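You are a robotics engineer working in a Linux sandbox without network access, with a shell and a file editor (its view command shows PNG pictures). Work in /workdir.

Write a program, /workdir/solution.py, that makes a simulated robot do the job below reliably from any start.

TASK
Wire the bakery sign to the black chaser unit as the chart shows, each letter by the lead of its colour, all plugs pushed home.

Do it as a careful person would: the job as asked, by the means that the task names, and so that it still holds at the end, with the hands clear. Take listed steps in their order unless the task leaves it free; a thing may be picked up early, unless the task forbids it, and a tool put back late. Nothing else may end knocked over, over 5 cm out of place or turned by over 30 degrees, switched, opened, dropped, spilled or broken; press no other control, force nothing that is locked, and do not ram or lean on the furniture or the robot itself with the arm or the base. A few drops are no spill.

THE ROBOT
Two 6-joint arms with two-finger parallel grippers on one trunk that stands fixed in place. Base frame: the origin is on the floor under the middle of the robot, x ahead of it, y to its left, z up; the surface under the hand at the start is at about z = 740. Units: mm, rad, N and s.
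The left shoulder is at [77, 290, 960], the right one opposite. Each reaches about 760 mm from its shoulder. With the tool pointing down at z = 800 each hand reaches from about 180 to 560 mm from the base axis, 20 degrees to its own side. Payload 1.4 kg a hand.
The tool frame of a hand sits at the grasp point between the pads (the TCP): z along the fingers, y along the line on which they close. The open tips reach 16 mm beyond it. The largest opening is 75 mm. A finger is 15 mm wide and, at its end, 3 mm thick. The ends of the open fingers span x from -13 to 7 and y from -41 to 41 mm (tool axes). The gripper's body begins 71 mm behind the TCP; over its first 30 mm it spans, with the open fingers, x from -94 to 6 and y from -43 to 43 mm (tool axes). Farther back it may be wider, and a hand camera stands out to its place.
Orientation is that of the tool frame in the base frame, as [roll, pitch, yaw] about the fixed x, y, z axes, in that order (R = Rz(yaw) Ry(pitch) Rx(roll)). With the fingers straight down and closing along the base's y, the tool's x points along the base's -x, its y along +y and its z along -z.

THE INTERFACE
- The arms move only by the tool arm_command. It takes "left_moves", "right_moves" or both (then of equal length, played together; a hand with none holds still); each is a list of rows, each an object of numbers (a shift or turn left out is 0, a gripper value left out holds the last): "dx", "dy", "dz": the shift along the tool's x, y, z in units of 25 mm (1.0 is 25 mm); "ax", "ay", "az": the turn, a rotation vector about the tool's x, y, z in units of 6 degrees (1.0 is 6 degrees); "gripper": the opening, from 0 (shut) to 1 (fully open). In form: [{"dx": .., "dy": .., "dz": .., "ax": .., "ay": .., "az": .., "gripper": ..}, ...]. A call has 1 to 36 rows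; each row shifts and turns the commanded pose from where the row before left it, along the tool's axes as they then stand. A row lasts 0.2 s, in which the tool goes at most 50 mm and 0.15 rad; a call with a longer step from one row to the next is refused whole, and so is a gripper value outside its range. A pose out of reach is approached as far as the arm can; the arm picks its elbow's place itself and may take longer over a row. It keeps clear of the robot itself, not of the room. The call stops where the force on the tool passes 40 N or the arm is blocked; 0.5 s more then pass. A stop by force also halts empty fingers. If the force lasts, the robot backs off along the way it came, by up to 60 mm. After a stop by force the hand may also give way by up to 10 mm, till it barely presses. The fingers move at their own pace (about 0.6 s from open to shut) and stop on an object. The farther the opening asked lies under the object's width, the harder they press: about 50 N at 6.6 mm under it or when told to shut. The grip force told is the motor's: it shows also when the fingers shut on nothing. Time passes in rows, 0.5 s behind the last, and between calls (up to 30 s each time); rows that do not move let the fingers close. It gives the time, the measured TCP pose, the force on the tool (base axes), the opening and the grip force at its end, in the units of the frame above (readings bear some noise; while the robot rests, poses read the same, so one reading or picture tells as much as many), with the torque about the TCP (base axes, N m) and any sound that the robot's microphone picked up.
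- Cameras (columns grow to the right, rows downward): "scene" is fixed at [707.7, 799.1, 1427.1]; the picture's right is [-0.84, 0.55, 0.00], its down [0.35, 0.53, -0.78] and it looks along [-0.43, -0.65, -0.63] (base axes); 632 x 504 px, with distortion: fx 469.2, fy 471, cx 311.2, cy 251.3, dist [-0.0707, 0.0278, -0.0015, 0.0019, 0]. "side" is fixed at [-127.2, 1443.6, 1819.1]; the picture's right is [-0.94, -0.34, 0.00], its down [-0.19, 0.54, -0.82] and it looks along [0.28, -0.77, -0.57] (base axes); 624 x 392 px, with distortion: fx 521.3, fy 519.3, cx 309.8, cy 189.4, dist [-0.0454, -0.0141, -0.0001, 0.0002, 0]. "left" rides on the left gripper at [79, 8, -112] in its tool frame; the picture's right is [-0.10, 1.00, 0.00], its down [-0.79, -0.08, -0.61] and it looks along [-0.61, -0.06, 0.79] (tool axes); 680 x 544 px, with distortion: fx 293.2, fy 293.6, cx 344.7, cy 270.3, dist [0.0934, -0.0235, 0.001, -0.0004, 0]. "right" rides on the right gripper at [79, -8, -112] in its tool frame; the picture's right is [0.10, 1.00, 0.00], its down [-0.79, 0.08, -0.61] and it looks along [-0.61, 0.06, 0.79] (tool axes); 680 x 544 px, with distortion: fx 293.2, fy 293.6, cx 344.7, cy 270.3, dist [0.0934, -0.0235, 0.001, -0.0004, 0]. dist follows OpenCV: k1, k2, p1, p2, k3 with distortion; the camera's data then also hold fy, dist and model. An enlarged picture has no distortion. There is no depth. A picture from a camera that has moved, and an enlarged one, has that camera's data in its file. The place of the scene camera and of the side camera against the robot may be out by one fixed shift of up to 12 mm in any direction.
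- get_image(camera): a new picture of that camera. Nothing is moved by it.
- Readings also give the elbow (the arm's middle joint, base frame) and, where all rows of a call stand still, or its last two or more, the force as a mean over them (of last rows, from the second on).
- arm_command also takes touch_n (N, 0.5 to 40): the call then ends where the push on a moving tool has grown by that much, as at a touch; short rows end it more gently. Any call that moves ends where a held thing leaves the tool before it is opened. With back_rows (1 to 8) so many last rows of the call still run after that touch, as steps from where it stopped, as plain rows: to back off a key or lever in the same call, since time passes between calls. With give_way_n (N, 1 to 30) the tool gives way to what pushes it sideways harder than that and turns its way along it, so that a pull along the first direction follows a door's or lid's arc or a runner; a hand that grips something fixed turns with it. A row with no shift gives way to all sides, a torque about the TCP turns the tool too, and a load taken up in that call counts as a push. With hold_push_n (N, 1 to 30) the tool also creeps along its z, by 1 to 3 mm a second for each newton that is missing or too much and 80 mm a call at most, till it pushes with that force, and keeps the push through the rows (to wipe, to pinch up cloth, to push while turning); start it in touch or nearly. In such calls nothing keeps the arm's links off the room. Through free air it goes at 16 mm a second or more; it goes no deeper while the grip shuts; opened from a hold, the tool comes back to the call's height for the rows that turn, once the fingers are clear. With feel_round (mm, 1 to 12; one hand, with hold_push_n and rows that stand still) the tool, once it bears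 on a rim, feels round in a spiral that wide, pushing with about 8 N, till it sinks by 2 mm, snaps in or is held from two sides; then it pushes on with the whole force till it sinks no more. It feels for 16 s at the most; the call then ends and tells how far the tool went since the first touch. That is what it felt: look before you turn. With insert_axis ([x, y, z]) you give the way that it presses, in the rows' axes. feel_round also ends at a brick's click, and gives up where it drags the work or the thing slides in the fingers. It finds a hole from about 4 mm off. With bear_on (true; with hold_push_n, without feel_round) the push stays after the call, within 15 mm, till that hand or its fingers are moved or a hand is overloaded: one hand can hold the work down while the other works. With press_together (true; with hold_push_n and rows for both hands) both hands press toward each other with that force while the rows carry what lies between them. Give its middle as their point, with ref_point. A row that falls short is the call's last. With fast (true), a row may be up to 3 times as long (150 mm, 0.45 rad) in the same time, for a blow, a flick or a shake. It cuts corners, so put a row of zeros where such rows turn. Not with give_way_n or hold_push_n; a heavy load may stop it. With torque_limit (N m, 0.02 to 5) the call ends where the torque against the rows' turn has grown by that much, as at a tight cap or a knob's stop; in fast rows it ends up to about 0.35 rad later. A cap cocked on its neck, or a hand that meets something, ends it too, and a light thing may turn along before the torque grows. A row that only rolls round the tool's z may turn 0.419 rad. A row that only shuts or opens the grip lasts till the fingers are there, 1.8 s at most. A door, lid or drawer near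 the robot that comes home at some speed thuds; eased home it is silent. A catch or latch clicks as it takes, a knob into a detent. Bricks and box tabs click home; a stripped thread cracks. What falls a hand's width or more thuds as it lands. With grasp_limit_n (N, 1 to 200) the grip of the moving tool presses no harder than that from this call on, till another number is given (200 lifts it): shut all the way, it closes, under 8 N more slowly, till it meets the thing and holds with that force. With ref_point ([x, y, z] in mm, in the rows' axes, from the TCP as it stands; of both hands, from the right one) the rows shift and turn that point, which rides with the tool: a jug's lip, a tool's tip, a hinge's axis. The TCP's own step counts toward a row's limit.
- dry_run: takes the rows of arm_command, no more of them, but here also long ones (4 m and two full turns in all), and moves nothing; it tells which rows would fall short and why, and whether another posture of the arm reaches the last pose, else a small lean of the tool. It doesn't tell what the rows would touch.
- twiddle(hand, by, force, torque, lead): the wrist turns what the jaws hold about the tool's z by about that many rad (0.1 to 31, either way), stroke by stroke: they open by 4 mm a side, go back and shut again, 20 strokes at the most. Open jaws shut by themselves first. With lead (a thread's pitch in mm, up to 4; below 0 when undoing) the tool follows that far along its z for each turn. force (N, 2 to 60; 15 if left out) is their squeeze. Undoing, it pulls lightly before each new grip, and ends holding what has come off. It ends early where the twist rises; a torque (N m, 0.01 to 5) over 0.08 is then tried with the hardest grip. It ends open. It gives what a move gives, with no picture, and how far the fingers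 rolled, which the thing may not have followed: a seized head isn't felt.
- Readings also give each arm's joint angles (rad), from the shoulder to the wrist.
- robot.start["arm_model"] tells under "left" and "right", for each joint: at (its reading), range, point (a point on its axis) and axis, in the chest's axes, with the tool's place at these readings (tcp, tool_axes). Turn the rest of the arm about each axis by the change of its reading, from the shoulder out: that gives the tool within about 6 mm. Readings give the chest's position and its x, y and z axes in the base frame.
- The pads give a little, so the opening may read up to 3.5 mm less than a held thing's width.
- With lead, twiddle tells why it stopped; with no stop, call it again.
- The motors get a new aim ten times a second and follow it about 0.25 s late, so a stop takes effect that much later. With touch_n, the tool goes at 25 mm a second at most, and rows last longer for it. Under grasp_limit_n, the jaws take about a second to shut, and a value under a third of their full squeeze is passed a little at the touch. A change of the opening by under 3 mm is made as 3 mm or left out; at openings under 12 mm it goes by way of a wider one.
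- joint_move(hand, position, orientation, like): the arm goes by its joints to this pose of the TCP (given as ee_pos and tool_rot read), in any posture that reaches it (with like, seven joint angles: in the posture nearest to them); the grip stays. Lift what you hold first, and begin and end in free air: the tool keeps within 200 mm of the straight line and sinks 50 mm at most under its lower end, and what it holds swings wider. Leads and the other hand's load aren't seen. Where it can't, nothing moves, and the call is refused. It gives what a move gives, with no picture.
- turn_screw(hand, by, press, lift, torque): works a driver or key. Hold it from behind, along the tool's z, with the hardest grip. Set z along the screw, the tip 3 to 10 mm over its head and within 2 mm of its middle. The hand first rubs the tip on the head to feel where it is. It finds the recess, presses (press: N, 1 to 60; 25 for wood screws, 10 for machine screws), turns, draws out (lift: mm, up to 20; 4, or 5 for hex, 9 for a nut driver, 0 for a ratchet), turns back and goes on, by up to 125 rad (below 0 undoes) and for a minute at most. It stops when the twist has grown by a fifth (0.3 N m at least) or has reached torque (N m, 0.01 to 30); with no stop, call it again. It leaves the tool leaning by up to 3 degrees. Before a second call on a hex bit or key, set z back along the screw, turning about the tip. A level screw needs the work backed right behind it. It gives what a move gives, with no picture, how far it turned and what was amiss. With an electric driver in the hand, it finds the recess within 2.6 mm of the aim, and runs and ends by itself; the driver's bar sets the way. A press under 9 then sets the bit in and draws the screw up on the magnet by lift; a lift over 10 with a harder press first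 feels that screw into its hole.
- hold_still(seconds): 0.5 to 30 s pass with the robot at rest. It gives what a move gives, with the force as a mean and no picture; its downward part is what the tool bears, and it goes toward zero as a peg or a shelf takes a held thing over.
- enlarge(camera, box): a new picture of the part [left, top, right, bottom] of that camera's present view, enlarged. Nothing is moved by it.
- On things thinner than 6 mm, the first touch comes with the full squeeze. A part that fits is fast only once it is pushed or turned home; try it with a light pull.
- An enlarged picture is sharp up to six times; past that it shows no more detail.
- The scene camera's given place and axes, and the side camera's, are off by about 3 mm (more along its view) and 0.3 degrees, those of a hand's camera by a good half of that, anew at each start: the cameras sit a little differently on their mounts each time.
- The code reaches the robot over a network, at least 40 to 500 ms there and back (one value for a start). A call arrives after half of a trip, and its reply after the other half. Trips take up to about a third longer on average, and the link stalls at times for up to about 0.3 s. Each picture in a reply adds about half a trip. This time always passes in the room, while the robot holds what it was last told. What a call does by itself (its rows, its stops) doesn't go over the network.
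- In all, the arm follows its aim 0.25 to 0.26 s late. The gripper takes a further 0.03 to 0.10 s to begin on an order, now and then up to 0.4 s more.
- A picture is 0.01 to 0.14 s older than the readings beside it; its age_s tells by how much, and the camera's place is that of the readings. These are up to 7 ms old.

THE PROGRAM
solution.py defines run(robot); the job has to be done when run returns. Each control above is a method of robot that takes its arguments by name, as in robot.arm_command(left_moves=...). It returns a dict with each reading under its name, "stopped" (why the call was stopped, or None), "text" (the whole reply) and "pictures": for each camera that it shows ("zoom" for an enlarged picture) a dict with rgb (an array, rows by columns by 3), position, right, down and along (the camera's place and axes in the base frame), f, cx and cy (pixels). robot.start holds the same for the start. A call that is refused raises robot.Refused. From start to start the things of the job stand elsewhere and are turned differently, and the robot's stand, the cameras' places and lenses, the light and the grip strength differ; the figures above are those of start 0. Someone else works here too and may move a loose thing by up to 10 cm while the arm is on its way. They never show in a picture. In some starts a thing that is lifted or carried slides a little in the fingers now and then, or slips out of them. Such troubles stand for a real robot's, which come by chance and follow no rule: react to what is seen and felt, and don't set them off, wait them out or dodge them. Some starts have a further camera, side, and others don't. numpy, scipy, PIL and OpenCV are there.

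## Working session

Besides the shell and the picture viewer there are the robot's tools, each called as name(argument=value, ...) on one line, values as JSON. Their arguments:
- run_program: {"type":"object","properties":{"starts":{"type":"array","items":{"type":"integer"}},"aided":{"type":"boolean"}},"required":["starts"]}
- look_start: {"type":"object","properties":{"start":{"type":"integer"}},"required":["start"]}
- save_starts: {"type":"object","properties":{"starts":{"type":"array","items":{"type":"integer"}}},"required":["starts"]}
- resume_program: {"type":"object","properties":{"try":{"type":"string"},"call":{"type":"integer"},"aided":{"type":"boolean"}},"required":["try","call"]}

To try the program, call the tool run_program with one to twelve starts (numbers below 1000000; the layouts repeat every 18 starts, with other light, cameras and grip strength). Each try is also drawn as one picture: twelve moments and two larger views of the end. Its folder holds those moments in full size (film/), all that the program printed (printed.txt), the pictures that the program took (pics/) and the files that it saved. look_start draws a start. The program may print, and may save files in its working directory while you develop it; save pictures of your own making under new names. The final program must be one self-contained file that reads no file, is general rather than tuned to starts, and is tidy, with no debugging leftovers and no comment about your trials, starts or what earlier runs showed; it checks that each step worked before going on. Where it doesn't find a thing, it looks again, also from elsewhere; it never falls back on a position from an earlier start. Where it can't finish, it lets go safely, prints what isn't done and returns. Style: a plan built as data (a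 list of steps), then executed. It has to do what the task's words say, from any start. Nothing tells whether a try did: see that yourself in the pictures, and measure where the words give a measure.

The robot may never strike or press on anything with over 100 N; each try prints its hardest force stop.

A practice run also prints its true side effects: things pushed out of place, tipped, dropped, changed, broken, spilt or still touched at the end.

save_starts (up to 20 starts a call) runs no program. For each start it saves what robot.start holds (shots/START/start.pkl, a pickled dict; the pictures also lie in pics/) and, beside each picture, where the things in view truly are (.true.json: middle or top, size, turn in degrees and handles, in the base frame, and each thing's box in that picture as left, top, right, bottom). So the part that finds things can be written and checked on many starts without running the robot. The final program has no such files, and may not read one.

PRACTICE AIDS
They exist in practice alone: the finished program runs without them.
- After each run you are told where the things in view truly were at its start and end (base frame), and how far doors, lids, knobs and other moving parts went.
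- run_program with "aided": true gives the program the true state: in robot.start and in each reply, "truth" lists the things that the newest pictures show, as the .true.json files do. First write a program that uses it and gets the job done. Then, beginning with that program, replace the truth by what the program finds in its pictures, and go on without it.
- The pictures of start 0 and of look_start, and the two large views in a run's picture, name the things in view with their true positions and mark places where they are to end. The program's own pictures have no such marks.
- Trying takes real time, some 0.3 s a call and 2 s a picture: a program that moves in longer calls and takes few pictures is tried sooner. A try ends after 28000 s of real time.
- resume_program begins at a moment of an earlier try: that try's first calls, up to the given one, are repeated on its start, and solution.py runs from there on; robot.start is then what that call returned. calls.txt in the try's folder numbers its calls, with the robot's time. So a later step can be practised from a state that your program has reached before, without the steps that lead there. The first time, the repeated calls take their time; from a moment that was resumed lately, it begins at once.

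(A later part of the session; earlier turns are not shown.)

View /workdir/v/m.png

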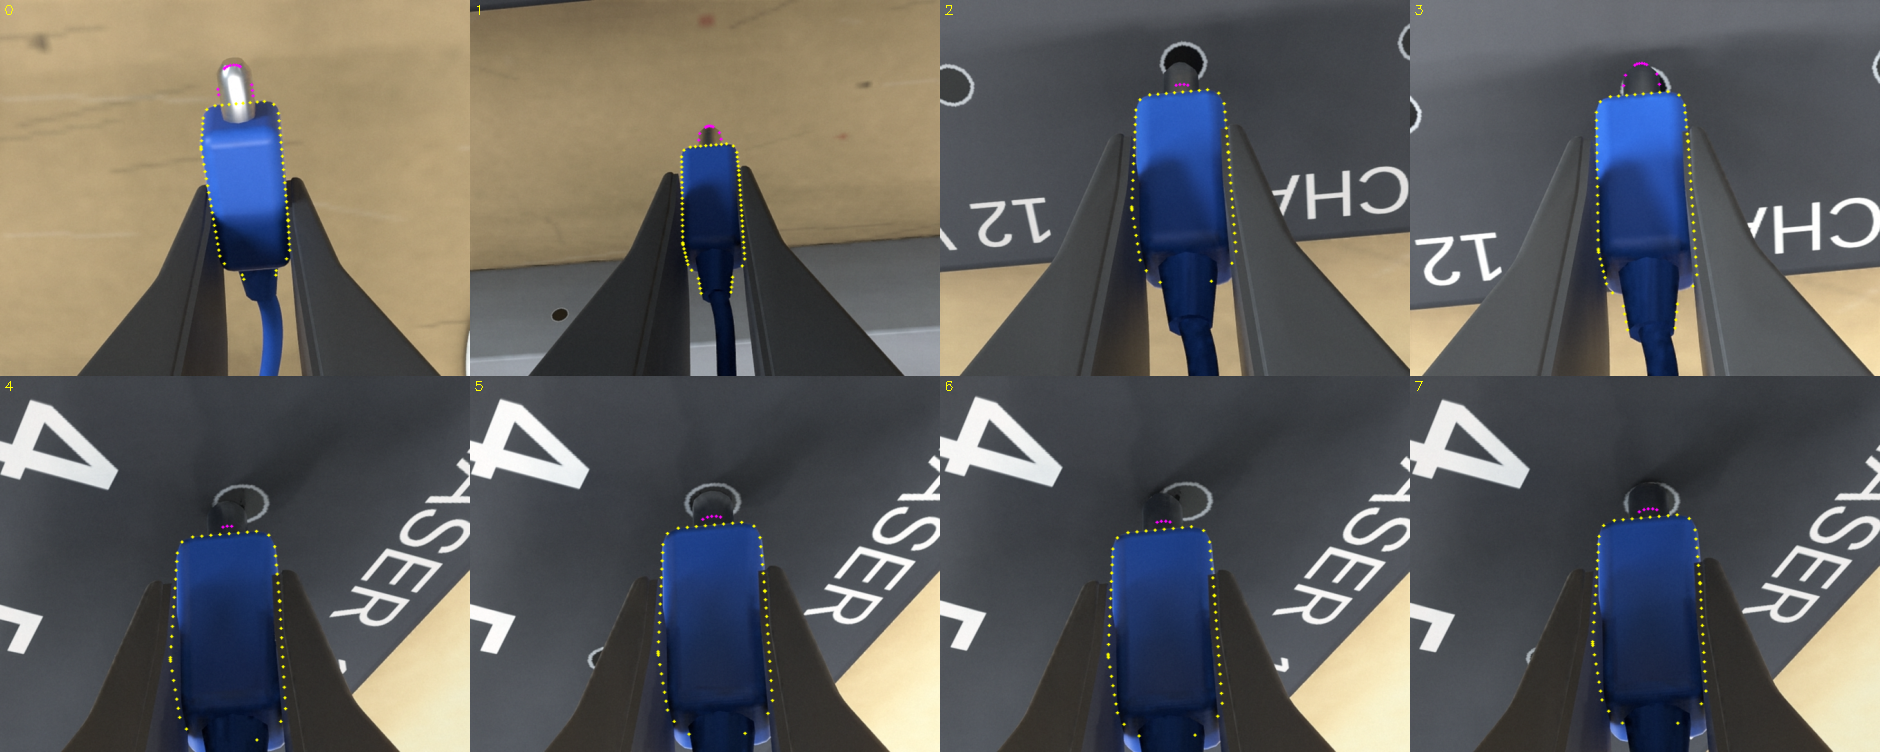

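```bash
cd /workdir; ls; cat build.sh; wc -l src/*.py dev.py; cat src/10_base.py
```

```text
__pycache__
a1.py
a10.py
a11.py
a12.py
a13.py
a2.py
a3.py
a4.py
a5.py
a6.py
a7.py
a8.py
a9.py
ba1.py
ba2.pkl
ba2.py
build.sh
core.py
dev.py
e1.py
e10.py
e11.py
e2.py
e3.py
e4.py
e5.py
e6.py
e7.py
e8.py
e9.py
em.py
gauge.py
head7.py
head9.py
kin0.py
lib0.py
m2.py
m3.py
measure.py
montage.py
pics
replay.py
runs
sfm.py
shots
solution.py
src
src_v1
start0
t1.py
truth.py
v
vis0.py
#!/bin/bash
# build.sh [experiment.py]
cd /workdir
cat src/*.py > core.py
if [ -n "$1" ]; then cat core.py dev.py "$1" > solution.py; else cp core.py solution.py; fi
python3 -m py_compile solution.py
  134 src/10_base.py
  118 src/20_marks.py
  295 src/30_arm.py
  207 src/40_plug.py
   84 dev.py
  838 total
import cv2
import numpy as np
from scipy.ndimage import gaussian_filter1d
from scipy.spatial.transform import Rotation

X, Y, Z = np.eye(3)
TABLE = 740.0
SIDE = {"left": 1, "right": -1}

# The rig's frame lies amid the chaser's sockets: x toward the sign, y toward socket 1, z up.
CHASER_TOP = 36.0
SIGN_FACE = 174.4
CHASER_SOCKETS = np.array([[0, 100 - 40 * k, 0] for k in range(6)], float)
SIGN_SOCKETS = np.array([[SIGN_FACE, 205 - 82 * k, -7.2] for k in range(6)], float)
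DIGITS = np.array([[-27.57, 100.2, 0], [-27.13, 60.09, 0], [-26.81, 19.44, 0],
                   [-26.88, -20.49, 0], [-26.5, -59.77, 0], [-26.82, -99.43, 0]])
DIGIT_AREAS = np.array([106.5, 126.9, 125.8, 124.5, 138.6, 138.2])
MARKS = np.vstack([DIGITS, CHASER_SOCKETS, SIGN_SOCKETS])


class Trouble(Exception):
    """A step did not come off."""


# ---------------------------------------------------------------- geometry

def unit(v):
    return np.asarray(v, float) / np.linalg.norm(v)


def turn(vector):
    return cv2.Rodrigues(np.asarray(vector, float))[0]


def turn_of(matrix):
    return Rotation.from_matrix(matrix[:3, :3]).as_rotvec()


def frame(position=(0, 0, 0), axes=np.eye(3)):
    pose = np.eye(4)
    pose[:3, :3], pose[:3, 3] = axes, position
    return pose


def inv(pose):
    return frame(-pose[:3, 3] @ pose[:3, :3], pose[:3, :3].T)


def apply(pose, points):
    return np.asarray(points, float) @ pose[:3, :3].T + pose[:3, 3]


def about(point, spin, shift=(0, 0, 0)):
    """The motion that turns by the vector spin about a point and then shifts."""
    axes = turn(spin)
    return frame(point - axes @ point + shift, axes)


def moved(pose, shift):
    return frame(pose[:3, 3] + shift, pose[:3, :3])


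def squared(columns):
    u, _, v = np.linalg.svd(np.array(columns, float).T)
    return u @ v


def hand_pose(position, yaw=0.0, tilt=0.0, roll=0.0):
    """Fingers down, then leant forward by tilt and turned about the vertical by yaw (degrees)."""
    axes = Rotation.from_euler("ZYX", [yaw, -tilt, roll], degrees=True).as_matrix()
    return frame(position, axes @ np.diag([-1.0, 1.0, -1.0]))


def between(a, b, share):
    axes = a[:3, :3] @ turn(share * turn_of(inv(a) @ b))
    return frame(a[:3, 3] + share * (b[:3, 3] - a[:3, 3]), axes)


def apart(a, b):
    """The distance in mm and the angle in degrees between two poses."""
    return np.linalg.norm(a[:3, 3] - b[:3, 3]), np.degrees(np.linalg.norm(turn_of(inv(a) @ b)))


def heading(vector):
    return np.degrees(np.arctan2(vector[1], vector[0]))


def wrapped(degrees):
    return (degrees + 180) % 360 - 180


def disc(radius):
    return cv2.getStructuringElement(cv2.MORPH_ELLIPSE, (2 * int(radius) + 1,) * 2)


class View:
    """A picture with its camera, whose pose has the axes right, down and along."""

    def __init__(self, picture):
        self.rgb = picture["rgb"]
        self.lens = np.array([[picture["f"], 0, picture["cx"]],
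                              [0, picture.get("fy", picture["f"]), picture["cy"]], [0, 0, 1.0]])
        self.dist = np.array(picture.get("dist", np.zeros(5)), float)
        self.told = frame(picture["position"], squared([picture[k] for k in ("right", "down", "along")]))
        self.pose = self.told

    def pixels(self, points, pose=None):
        q = apply(inv(self.pose if pose is None else pose), points)
        depth = np.maximum(q[..., 2], 1e-3)
        x, y = q[..., 0] / depth, q[..., 1] / depth
        r = np.minimum(x * x + y * y, 3.0)
        k1, k2, p1, p2 = self.dist[:4]
        k = 1 + k1 * r + k2 * r * r
        u = x * k + 2 * p1 * x * y + p2 * (r + 2 * x * x)
        v = y * k + p1 * (r + 2 * y * y) + 2 * p2 * x * y
        return np.stack([u * self.lens[0, 0] + self.lens[0, 2], v * self.lens[1, 1] + self.lens[1, 2]], -1)

    def rays(self, pixels):
        flat = cv2.undistortPoints(np.asarray(pixels, float).reshape(-1, 1, 2), self.lens, self.dist).reshape(-1, 2)
        return np.c_[flat, np.ones(len(flat))] @ self.pose[:3, :3].T

    def shows(self, points, margin=0):
        uv = self.pixels(points)
        return ((uv >= margin) & (uv <= np.array(self.rgb.shape[1::-1]) - 1 - margin)).all(-1)

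    def flat(self, middle, across, down, half_width, half_height, step, image=None):
        """The picture drawn on a plane, and the place of each of its pixels."""
        u = np.arange(-half_width, half_width + step / 2, step)
        v = np.arange(-half_height, half_height + step / 2, step)
        places = middle + u[None, :, None] * across + v[:, None, None] * down
        table = np.clip(self.pixels(places), -9, 9999).astype(np.float32)
        drawn = cv2.remap(self.rgb if image is None else image, table, None, cv2.INTER_LINEAR)
        return drawn.astype(np.float32), places
```

```bash
cd /workdir; cat src/20_marks.py
```

```text
# ---------------------------------------------------------------- the marks on the chaser and the sign

def blobs(mask, places):
    """The middle, area, width and height of each patch of a mask on a plane."""
    count, _, stats, middles = cv2.connectedComponentsWithStats(mask.astype(np.uint8))
    origin = places[0, 0]
    across, down = places[0, 1] - origin, places[1, 0] - origin
    step = np.linalg.norm(across)
    return [(origin + across * middles[i, 0] + down * middles[i, 1],
             stats[i, 4] * step ** 2, stats[i, 2] * step, stats[i, 3] * step) for i in range(1, count)]


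def find_digits(view, rig, reach):
    step = 0.4 if reach < 50 else 0.6
    image, places = view.flat(apply(rig, DIGITS.mean(0)), rig[:3, 1], rig[:3, 0], 115 + reach, 14 + reach, step)
    grey = image.min(2)
    ground = cv2.morphologyEx(grey, cv2.MORPH_OPEN, disc(4.5 / step))
    peak = cv2.dilate(grey, disc(5 / step))
    mask = (grey > (ground + peak) / 2) & (peak - ground > 60) & (ground < 0.65 * peak)
    return [b for b in blobs(mask, places) if 50 < b[1] < 220 and 7 < b[2] < 24 and 12 < b[3] < 30]


def find_ring(view, place, rig, reach):
    step = 0.15
    image, places = view.flat(place, rig[:3, 1], rig[:3, 0], reach + 5, reach + 5, step)
    k = int(5 / step)
    radius = np.hypot(*np.mgrid[-k:k + 1, -k:k + 1]) * step
    ring = np.exp(-((radius - 3.6) / 0.45) ** 2).astype(np.float32)
    band = ((radius > 2.4) & (radius < 5)).astype(np.float32)
    match = cv2.matchTemplate(image.mean(2), ring, cv2.TM_CCOEFF_NORMED, mask=band)
    match = np.nan_to_num(match, posinf=0, neginf=0)
    i, j = np.unravel_index(match.argmax(), match.shape)
    inside = 0 < i < len(match) - 1 and 0 < j < len(match) - 1
    return places[i + k, j + k] if inside and 0.55 < match[i, j] <= 1 else None


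def find_holes(view, rig, reach):
    step = 0.4
    image, places = view.flat(apply(rig, SIGN_SOCKETS.mean(0)), rig[:3, 1], Z, 215 + reach, 10 + reach, step)
    grey = cv2.GaussianBlur(image.mean(2), (0, 0), 1)
    ground = cv2.morphologyEx(grey, cv2.MORPH_CLOSE, disc(6 / step))
    deepest = cv2.erode(grey, disc(4 / step))
    mask = (grey < (ground + deepest) / 2) & (deepest < 0.72 * ground)
    return [b for b in blobs(mask, places)
            if 15 < b[1] < 50 and 4 < b[2] < 11 and 4 < b[3] < 11 and b[1] > 0.55 * b[2] * b[3]]


def pair_up(found, row, reach):
    """Which patches answer to which marks of a row that may lie up to reach off."""
    best, best_score = [], -1
    places = np.array([b[0] for b in found])
    for place in places:
        for anchor in row:
            shift = place - anchor
            if np.linalg.norm(shift) > reach:
                continue
            gaps = np.linalg.norm(places[None] - (row + shift)[:, None], axis=2)
            allowed = 3 + (0.2 if reach > 50 else 0.1) * np.linalg.norm(row - anchor, axis=1)
            pairs = [(k, found[gaps[k].argmin()]) for k in range(len(row)) if gaps[k].min() < min(allowed[k], 18)]
            score = len(pairs) - 0.9 * np.linalg.norm(shift) / reach
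            if score > best_score:
                best, best_score = pairs, score
    return best


def find_marks(view, rig, reach):
    """The marks that a view shows, as {index in MARKS: pixel}."""
    places, fine, seen = apply(rig, MARKS), reach < 10, {}
    for k, blob in pair_up(find_digits(view, rig, reach), places[:6], reach):
        if not fine or abs(blob[1] / DIGIT_AREAS[k] - 1) < 0.15:
            seen[k] = blob[0]
    for k, blob in pair_up(find_holes(view, rig, reach), places[12:], reach):
        seen[12 + k] = blob[0]
    for k in range(6, 12):
        if fine and view.shows(places[k], 10):
            ring = find_ring(view, places[k], rig, 3)
            if ring is not None:
                seen[k] = ring
    return {k: view.pixels(place) for k, place in seen.items() if view.shows(place, 4)}


def find_rig(view, guess):
    """The rig's rough pose from the chaser's six digits, or None."""
    pairs = pair_up(find_digits(view, guess, 170), apply(guess, DIGITS), 190)
    if len(pairs) < 6:
        return None
    places = np.array([blob[0] for _, blob in pairs])
    along = places[0] - places[-1]
    if np.abs(np.cross(places - places.mean(0), unit(along))).max() > 3:
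        return None
    axes = turn(Z * np.radians(heading(along) - 90))
    return frame(places.mean(0) - axes @ DIGITS.mean(0), axes)


def mark_misses(view, pose, rig, marks):
    """How far the marks lie from where a camera pose puts them, and how that changes with a motion of the camera."""
    places = apply(rig, MARKS[list(marks)])
    at = view.pixels(places, pose)
    steps = np.diag([1e-4] * 3 + [1e-2] * 3)
    slopes = [(view.pixels(places, about(pose[:3, 3], s[:3], s[3:]) @ pose) - at).ravel() / s.max() for s in steps]
    return (np.array(list(marks.values())) - at).ravel(), np.array(slopes).T


def fit_camera(view, start, rig, marks, spread):
    """The camera pose near start that fits the marks, and the marks that agree with it."""
    if not marks:
        return start, marks
    motion, pose = np.zeros(6), start
    for scale in (30, 10, 3, 1, 0.5, 0.5, 0.5):
        miss, slopes = mark_misses(view, pose, rig, marks)
        far = np.repeat(np.linalg.norm(miss.reshape(-1, 2), axis=1), 2)
        weight = 1 / (1 + (far / scale) ** 2) / 0.25 ** 2
        normal = slopes.T @ (slopes * weight[:, None]) + np.diag(spread ** -2.0)
        motion += np.linalg.solve(normal, slopes.T @ (weight * miss) - motion / spread ** 2)
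        pose = about(start[:3, 3], motion[:3], motion[3:]) @ start
    return pose, {k: uv for (k, uv), miss in zip(marks.items(), far[::2]) if miss < 1.2}
```

```bash
cd /workdir; cat src/30_arm.py
```

```text
# ---------------------------------------------------------------- an arm, and how its true pose differs from its readings

OFFSET_SPREAD = np.radians([1.3, 0.5, 0.6, 2.0, 2.0, 2.0])
SAG = np.array([0, 0.0008, 0, 0.009, 0.008, 0])
SAG_SPREAD = np.array([0, 0.0005, 0.001, 0.003, 0.005, 0])
PLAY = np.array([0.002] * 3 + [0.5] * 3)
UNKNOWNS = 48
STIFFNESS = np.array([80, 80, 80, 10, 10, 10.0])
SLACK = np.radians([0.25, 0.55, 0.35, 0.4, 0.38, 0.3])


class Arm:
    """One arm's readings and chain. Its errors are six numbers a joint, the joints' sag and the camera's seat."""

    def __init__(self, name, start):
        model = start["arm_model"][name]
        self.name, self.side = name, SIDE[name]
        self.used = [i for i, axis in enumerate(model["axis"]) if np.any(axis)]
        chest = frame(start["chest position"], squared(start["chest axes"]))
        self.rest = np.array(model["at"])[self.used]
        self.limits = np.array(model["range"])[self.used]
        self.points = apply(chest, np.array(model["point"])[self.used])
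        self.axes = np.array([chest[:3, :3] @ unit(model["axis"][i]) for i in self.used])
        self.tool = chest @ frame(model["tcp"], squared(model["tool_axes"]))
        self.base = self.points[0]
        self.errors = np.zeros(UNKNOWNS)
        self.read(start)
        self.aim, self.bias = self.joints, np.zeros(6)
        self.first = View(start["pictures"][name])
        self.eye = inv(self.told) @ self.first.told
        bench = bench_colour(self.first.rgb)
        self.balance = BENCH_TONE * bench[1] / bench

    def read(self, reply):
        axes = Rotation.from_euler("xyz", reply[self.name + "_tool_rot"]).as_matrix()
        self.told = frame(reply[self.name + "_ee_pos"], axes)
        self.joints = np.array(reply[self.name + "_joint angles"])[self.used]
        finer = self.solve(self.told, margin=-0.1)
        self.joints = self.joints if finer is None else finer
        self.width = reply[self.name + "_grip_width"]
        self.force = np.array(reply[self.name + "_ft_force"])

    def chain(self, joints):
        """The tool's pose, and each joint's point and axes (the first is the one it turns about)."""
        motion, points, bases = np.eye(4), [], []
        for point, axis, angle in zip(self.points, self.axes, joints - self.rest):
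            other = unit(np.cross(axis, X if abs(axis[2]) > 0.7 else Z))
            points.append(apply(motion, point))
            bases.append(np.array([axis, other, np.cross(axis, other)]) @ motion[:3, :3].T)
            motion = motion @ about(point, axis * angle)
        return motion @ self.tool, np.array(points), np.array(bases)

    def slopes(self, joints, point=(0, 0, 0)):
        """How a point of the tool moves (mm) and the tool turns with each joint."""
        tool, points, bases = self.chain(joints)
        return np.vstack([np.cross(bases[:, 0], apply(tool, point) - points).T, bases[:, 0].T])

    def solve(self, target, joints=None, margin=0.0):
        """Joint angles that reach a pose, or None."""
        joints = self.joints if joints is None else joints
        low, high = self.limits[:, 0] + margin, self.limits[:, 1] - margin
        last = np.inf
        for count in range(40):
            tool, points, bases = self.chain(joints)
            miss = np.r_[(target[:3, 3] - tool[:3, 3]) / 200, turn_of(target @ inv(tool))]
            size = np.linalg.norm(miss)
            if size < 2e-4:
                return joints
            if count > 8 and size > 0.98 * last:
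                break
            slopes = np.vstack([np.cross(bases[:, 0], tool[:3, 3] - points).T / 200, bases[:, 0].T])
            step = slopes.T @ np.linalg.solve(slopes @ slopes.T + 1e-3 * np.eye(6), miss)
            joints, last = np.clip(joints + step * min(1, 0.5 / (np.abs(step).max() + 1e-9)), low, high), size
        return None

    def error_motions(self, joints):
        """For each joint its point, its usual sag, and what one unit of each unknown does there."""
        tool, points, bases = self.chain(joints)
        masses = [(1, 1.47, points[1:3].mean(0)), (2, 0.98, points[2:4].mean(0)), (3, 0.47, points[3:5].mean(0)),
                  (4, 0.4, points[5]), (5, 0.8, apply(tool, [-38, 0, -95]))]
        parts = []
        for j, (point, base) in enumerate(zip(points, bases)):
            lever = sum(mass * (place - point) for link, mass, place in masses if link >= j)
            torque = 9.81e-3 * np.cross(lever, -Z) @ base[0]
            built = 1.0 if j < 5 else 0.0
            effect = np.zeros((6, UNKNOWNS))
            effect[:3, 6 * j:6 * j + 3] = base.T * [OFFSET_SPREAD[j], 0.003 * built, 0.003 * built]
            effect[3:, 6 * j + 3:6 * j + 6] = base.T * 0.8 * built
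            effect[:3, 36 + j] = base[0] * torque * SAG_SPREAD[j]
            parts.append((point, np.r_[base[0] * torque * SAG[j], 0, 0, 0], effect))
        return parts

    def error(self, parts):
        """The motion that takes the tool from where it is read to where it is."""
        total = np.eye(4)
        for point, usual, effect in parts:
            motion = usual + effect @ self.errors
            total = total @ about(point, motion[:3], motion[3:])
        return total

    @property
    def seat(self):
        return frame(self.errors[45:] * 1.5, turn(self.errors[42:45] * 0.003))

    @property
    def pose(self):
        return self.error(self.error_motions(self.joints)) @ self.told

    def camera(self, view):
        """The pose of this hand's camera at a view, and how it changes with each unknown."""
        pose = self.error(view.parts) @ view.told @ self.seat
        slopes = np.zeros((6, UNKNOWNS))
        for point, _, effect in view.parts:
            slopes[:3] += effect[:3]
            slopes[3:] += effect[3:] + np.cross(effect[:3].T, pose[:3, 3] - point).T
        slopes[:3, 42:45] = pose[:3, :3] * 0.003
        slopes[3:, 45:] = pose[:3, :3] * 1.5
        return pose, slopes

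    def joints_for(self, target, joints=None):
        """What the joints have to read for the tool to be at a pose, or None."""
        joints = self.joints if joints is None else joints
        for _ in range(3):
            last, joints = joints, self.solve(inv(self.error(self.error_motions(joints))) @ target, joints)
            if joints is None or np.abs(joints - last).max() < 0.01:
                break
        return joints


def rows_through(poses, step, swing, grip=None):
    """The rows that lead straight from each pose to the next, at most step mm and swing rad at a time."""
    rows = []
    for a, b in zip(poses, poses[1:]):
        distance, angle = apart(a, b)
        count = max(1, int(np.ceil(max(distance / step, np.radians(angle) / swing))))
        for i in range(count):
            change = inv(between(a, b, i / count)) @ between(a, b, (i + 1) / count)
            values = np.r_[change[:3, 3] / 25, np.degrees(turn_of(change)) / 6]
            rows.append(dict(zip(("dx", "dy", "dz", "ax", "ay", "az"), map(float, values))))
    if grip is not None:
        rows[0]["gripper"] = float(np.clip(grip / 75, 0, 1))
    return rows


class Cell:
    """The robot at its bench: it moves, looks, and keeps the rig's pose and the arms' errors up to date."""

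    def __init__(self, robot):
        self.robot = robot
        self.arms = {name: Arm(name, robot.start) for name in SIDE}
        self.rig = None
        self.sightings = []
        self.doubt = np.eye(4 + 2 * UNKNOWNS) * 1.0

    def command(self, arm, rows, aim=None, **options):
        """Runs rows that end at the joint angles aim, and tells whether they did."""
        for i in range(0, len(rows), 36):
            self.reply = self.robot.arm_command(**{arm.name + "_moves": rows[i:i + 36]}, **options)
            for each in self.arms.values():
                each.read(self.reply)
            if self.reply["stopped"]:
                arm.aim = arm.joints
                return False
        arm.aim = arm.aim if aim is None else aim
        return "out of reach" not in self.reply["text"]

    def drive(self, arm, stops, step=30, swing=0.12, grip=None, push=None, point=(0, 0, 0), **options):
        """Moves through joint angles in one call. The command leads each joint by its slack, and by what
        it will yield to a push (N, at a point of the tool)."""
        joints, lead, aims = arm.joints, arm.aim - arm.joints, [arm.aim]
        way = np.zeros(6)
        for stop in stops:
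            last, joints = joints, stop
            change = joints - last
            long = np.abs(change).max() > 0.2
            if long:
                before = arm.solve(between(arm.chain(joints)[0], arm.chain(last)[0], 0.2), joints)
                change = change if before is None else joints - before
            way = np.where(np.abs(change) > 0.0008, np.sign(change), way)
            lead = np.where(way != 0, arm.bias + way * SLACK, np.clip(lead, arm.bias - SLACK, arm.bias + SLACK))
            yielding = 0 if push is None else arm.slopes(joints, point)[:3].T @ push / 1000 / STIFFNESS
            if not long and push is None:
                aims.append(last + lead - 0.2 * way * SLACK)
            aims.append(joints + lead + yielding)
        aims = np.clip(aims, arm.limits[:, 0], arm.limits[:, 1])
        rows = rows_through([arm.chain(aim)[0] for aim in aims], step, swing, grip)
        done = self.command(arm, rows, aims[-1], **options)
        if done and push is None:
            arm.bias = arm.bias + 0.7 * np.abs(way) * np.clip(joints - arm.joints, -0.03, 0.03)
        return done

    def go(self, arm, *targets, **options):
        """Moves the tool through poses in one call."""
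        stops = [arm.joints]
        for target in targets:
            stops.append(arm.joints_for(target, stops[-1]))
            if stops[-1] is None:
                raise Trouble("a pose is out of the %s arm's reach" % arm.name)
        return self.drive(arm, stops[1:], **options)

    def settle(self, arm, target, within=1.0, degrees=1.0, tries=4, point=(0, 0, 0)):
        """Nudges the tool until a point that rides with it is where the target has it."""
        for _ in range(tries):
            now = arm.pose
            if np.linalg.norm(apply(now, point) - apply(target, point)) < within and apart(now, target)[1] < degrees:
                return True
            self.go(arm, target, step=10)
        return np.linalg.norm(apply(arm.pose, point) - apply(target, point)) < 2 * within

    def grip(self, arm, width, **options):
        self.command(arm, [{"gripper": float(np.clip(width / 75, 0, 1))}, {}], **options)

    def look(self, arm, box=None):
        """A picture by a hand's camera, enlarged to a box if one is given, with the camera's true pose."""
        if box is None:
            view = View(self.robot.get_image(camera=arm.name)["pictures"][arm.name])
        else:
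            view = View(self.robot.enlarge(camera=arm.name, box=[int(v) for v in box])["pictures"]["zoom"])
        view.arm, view.parts = arm, arm.error_motions(arm.joints)
        view.pose = arm.camera(view)[0]
        return view

    def sight(self, view, rough=False):
        """Fits a view to the marks that it shows and learns from them. Gives their number."""
        start = view.arm.camera(view)[0]
        view.pose = start
        if rough:
            view.pose, _ = fit_camera(view, start, self.rig, find_marks(view, self.rig, 19), PLAY * 18)
        marks = find_marks(view, self.rig, 6)
        view.pose, marks = fit_camera(view, start, self.rig, marks, PLAY * (18 if rough else 3))
        view.marks = marks
        if len(marks) >= 4:
            self.sightings.append(view)
            self.calibrate()
            view.pose, _ = fit_camera(view, view.arm.camera(view)[0], self.rig, marks, PLAY * 1.5)
        return len(marks)

    def calibrate(self):
        """Least squares for the rig's pose and both arms' errors over all sightings."""
        first = {name: 4 + UNKNOWNS * i for i, name in enumerate(self.arms)}
        for _ in range(2):
            normal = np.diag(np.r_[1e-4, 1e-4, 4.0, 1.0, np.ones(2 * UNKNOWNS)])
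            pull = -np.r_[0, 0, 4.0 * (self.rig[2, 3] - TABLE - CHASER_TOP), 0,
                          np.concatenate([arm.errors for arm in self.arms.values()])]
            for view in self.sightings:
                pose, by_errors = view.arm.camera(view)
                miss, slopes = mark_misses(view, pose, self.rig, view.marks)
                motion = np.zeros((6, len(pull)))
                motion[3:, :3] = -np.eye(3)
                motion[:, 3] = -np.r_[Z, np.cross(Z, pose[:3, 3] - self.rig[:3, 3])]
                motion[:, first[view.arm.name]:first[view.arm.name] + UNKNOWNS] = by_errors
                weight = np.linalg.inv(0.25 ** 2 * np.eye(len(miss)) + (slopes * PLAY ** 2) @ slopes.T)
                if view is not self.sightings[-1]:
                    weight /= max(1.0, miss @ weight @ miss / (len(miss) + 12))
                normal += motion.T @ (slopes.T @ weight @ slopes) @ motion
                pull += motion.T @ (slopes.T @ weight @ miss)
            self.doubt = np.linalg.inv(normal)
            change = self.doubt @ pull
            self.rig = about(self.rig[:3, 3], Z * change[3], change[:3]) @ self.rig
            for name, arm in self.arms.items():
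                arm.errors = arm.errors + change[first[name]:first[name] + UNKNOWNS]

    def at_rig(self, position, yaw=0.0, tilt=0.0, roll=0.0):
        return self.rig @ hand_pose(position, yaw, tilt, roll)

    def park(self, arm):
        home = hand_pose([270, 360 * arm.side, 980])
        above = moved(arm.pose, Z * max(0.0, 930 - arm.pose[2, 3]))
        self.go(arm, above, home, step=40, grip=75)

    def find_rig(self):
        guess = frame([340, 0, TABLE + CHASER_TOP])
        for name, place in (("left", (290, 20, 985)), ("right", (290, -20, 985)),
                            ("left", (370, 110, 970)), ("right", (370, -110, 970))):
            arm = self.arms[name]
            self.go(arm, hand_pose(place), step=40)
            view = self.look(arm)
            self.rig = find_rig(view, guess)
            if self.rig is not None and self.sight(view, rough=True) >= 8:
                return arm
            self.sightings = []
            self.park(arm)
        raise Trouble("the chaser is not to be seen")

    def tour(self, arm):
        """Shows the rig to a hand's camera from many postures."""
        s = arm.side
        stops = [((-10, 40, 170), 0, 12, 0), ((0, -30, 100), 0, 25, 0), ((20, 0, 90), -45, 35, 0),
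                 ((20, 60, 130), 35, 10, 0), ((0, 150, 150), 0, 10, -22), ((10, 170, 110), -50, 35, 0),
                 ((40, 250, 130), -75, 25, 0), ((0, 300, 190), -35, 10, 0)]
        for count, ((x, y, z), yaw, tilt, roll) in enumerate(stops):
            self.go(arm, self.at_rig([x, s * y, z], s * yaw, tilt, s * roll), step=40)
            self.sight(self.look(arm), rough=count < 5)
```

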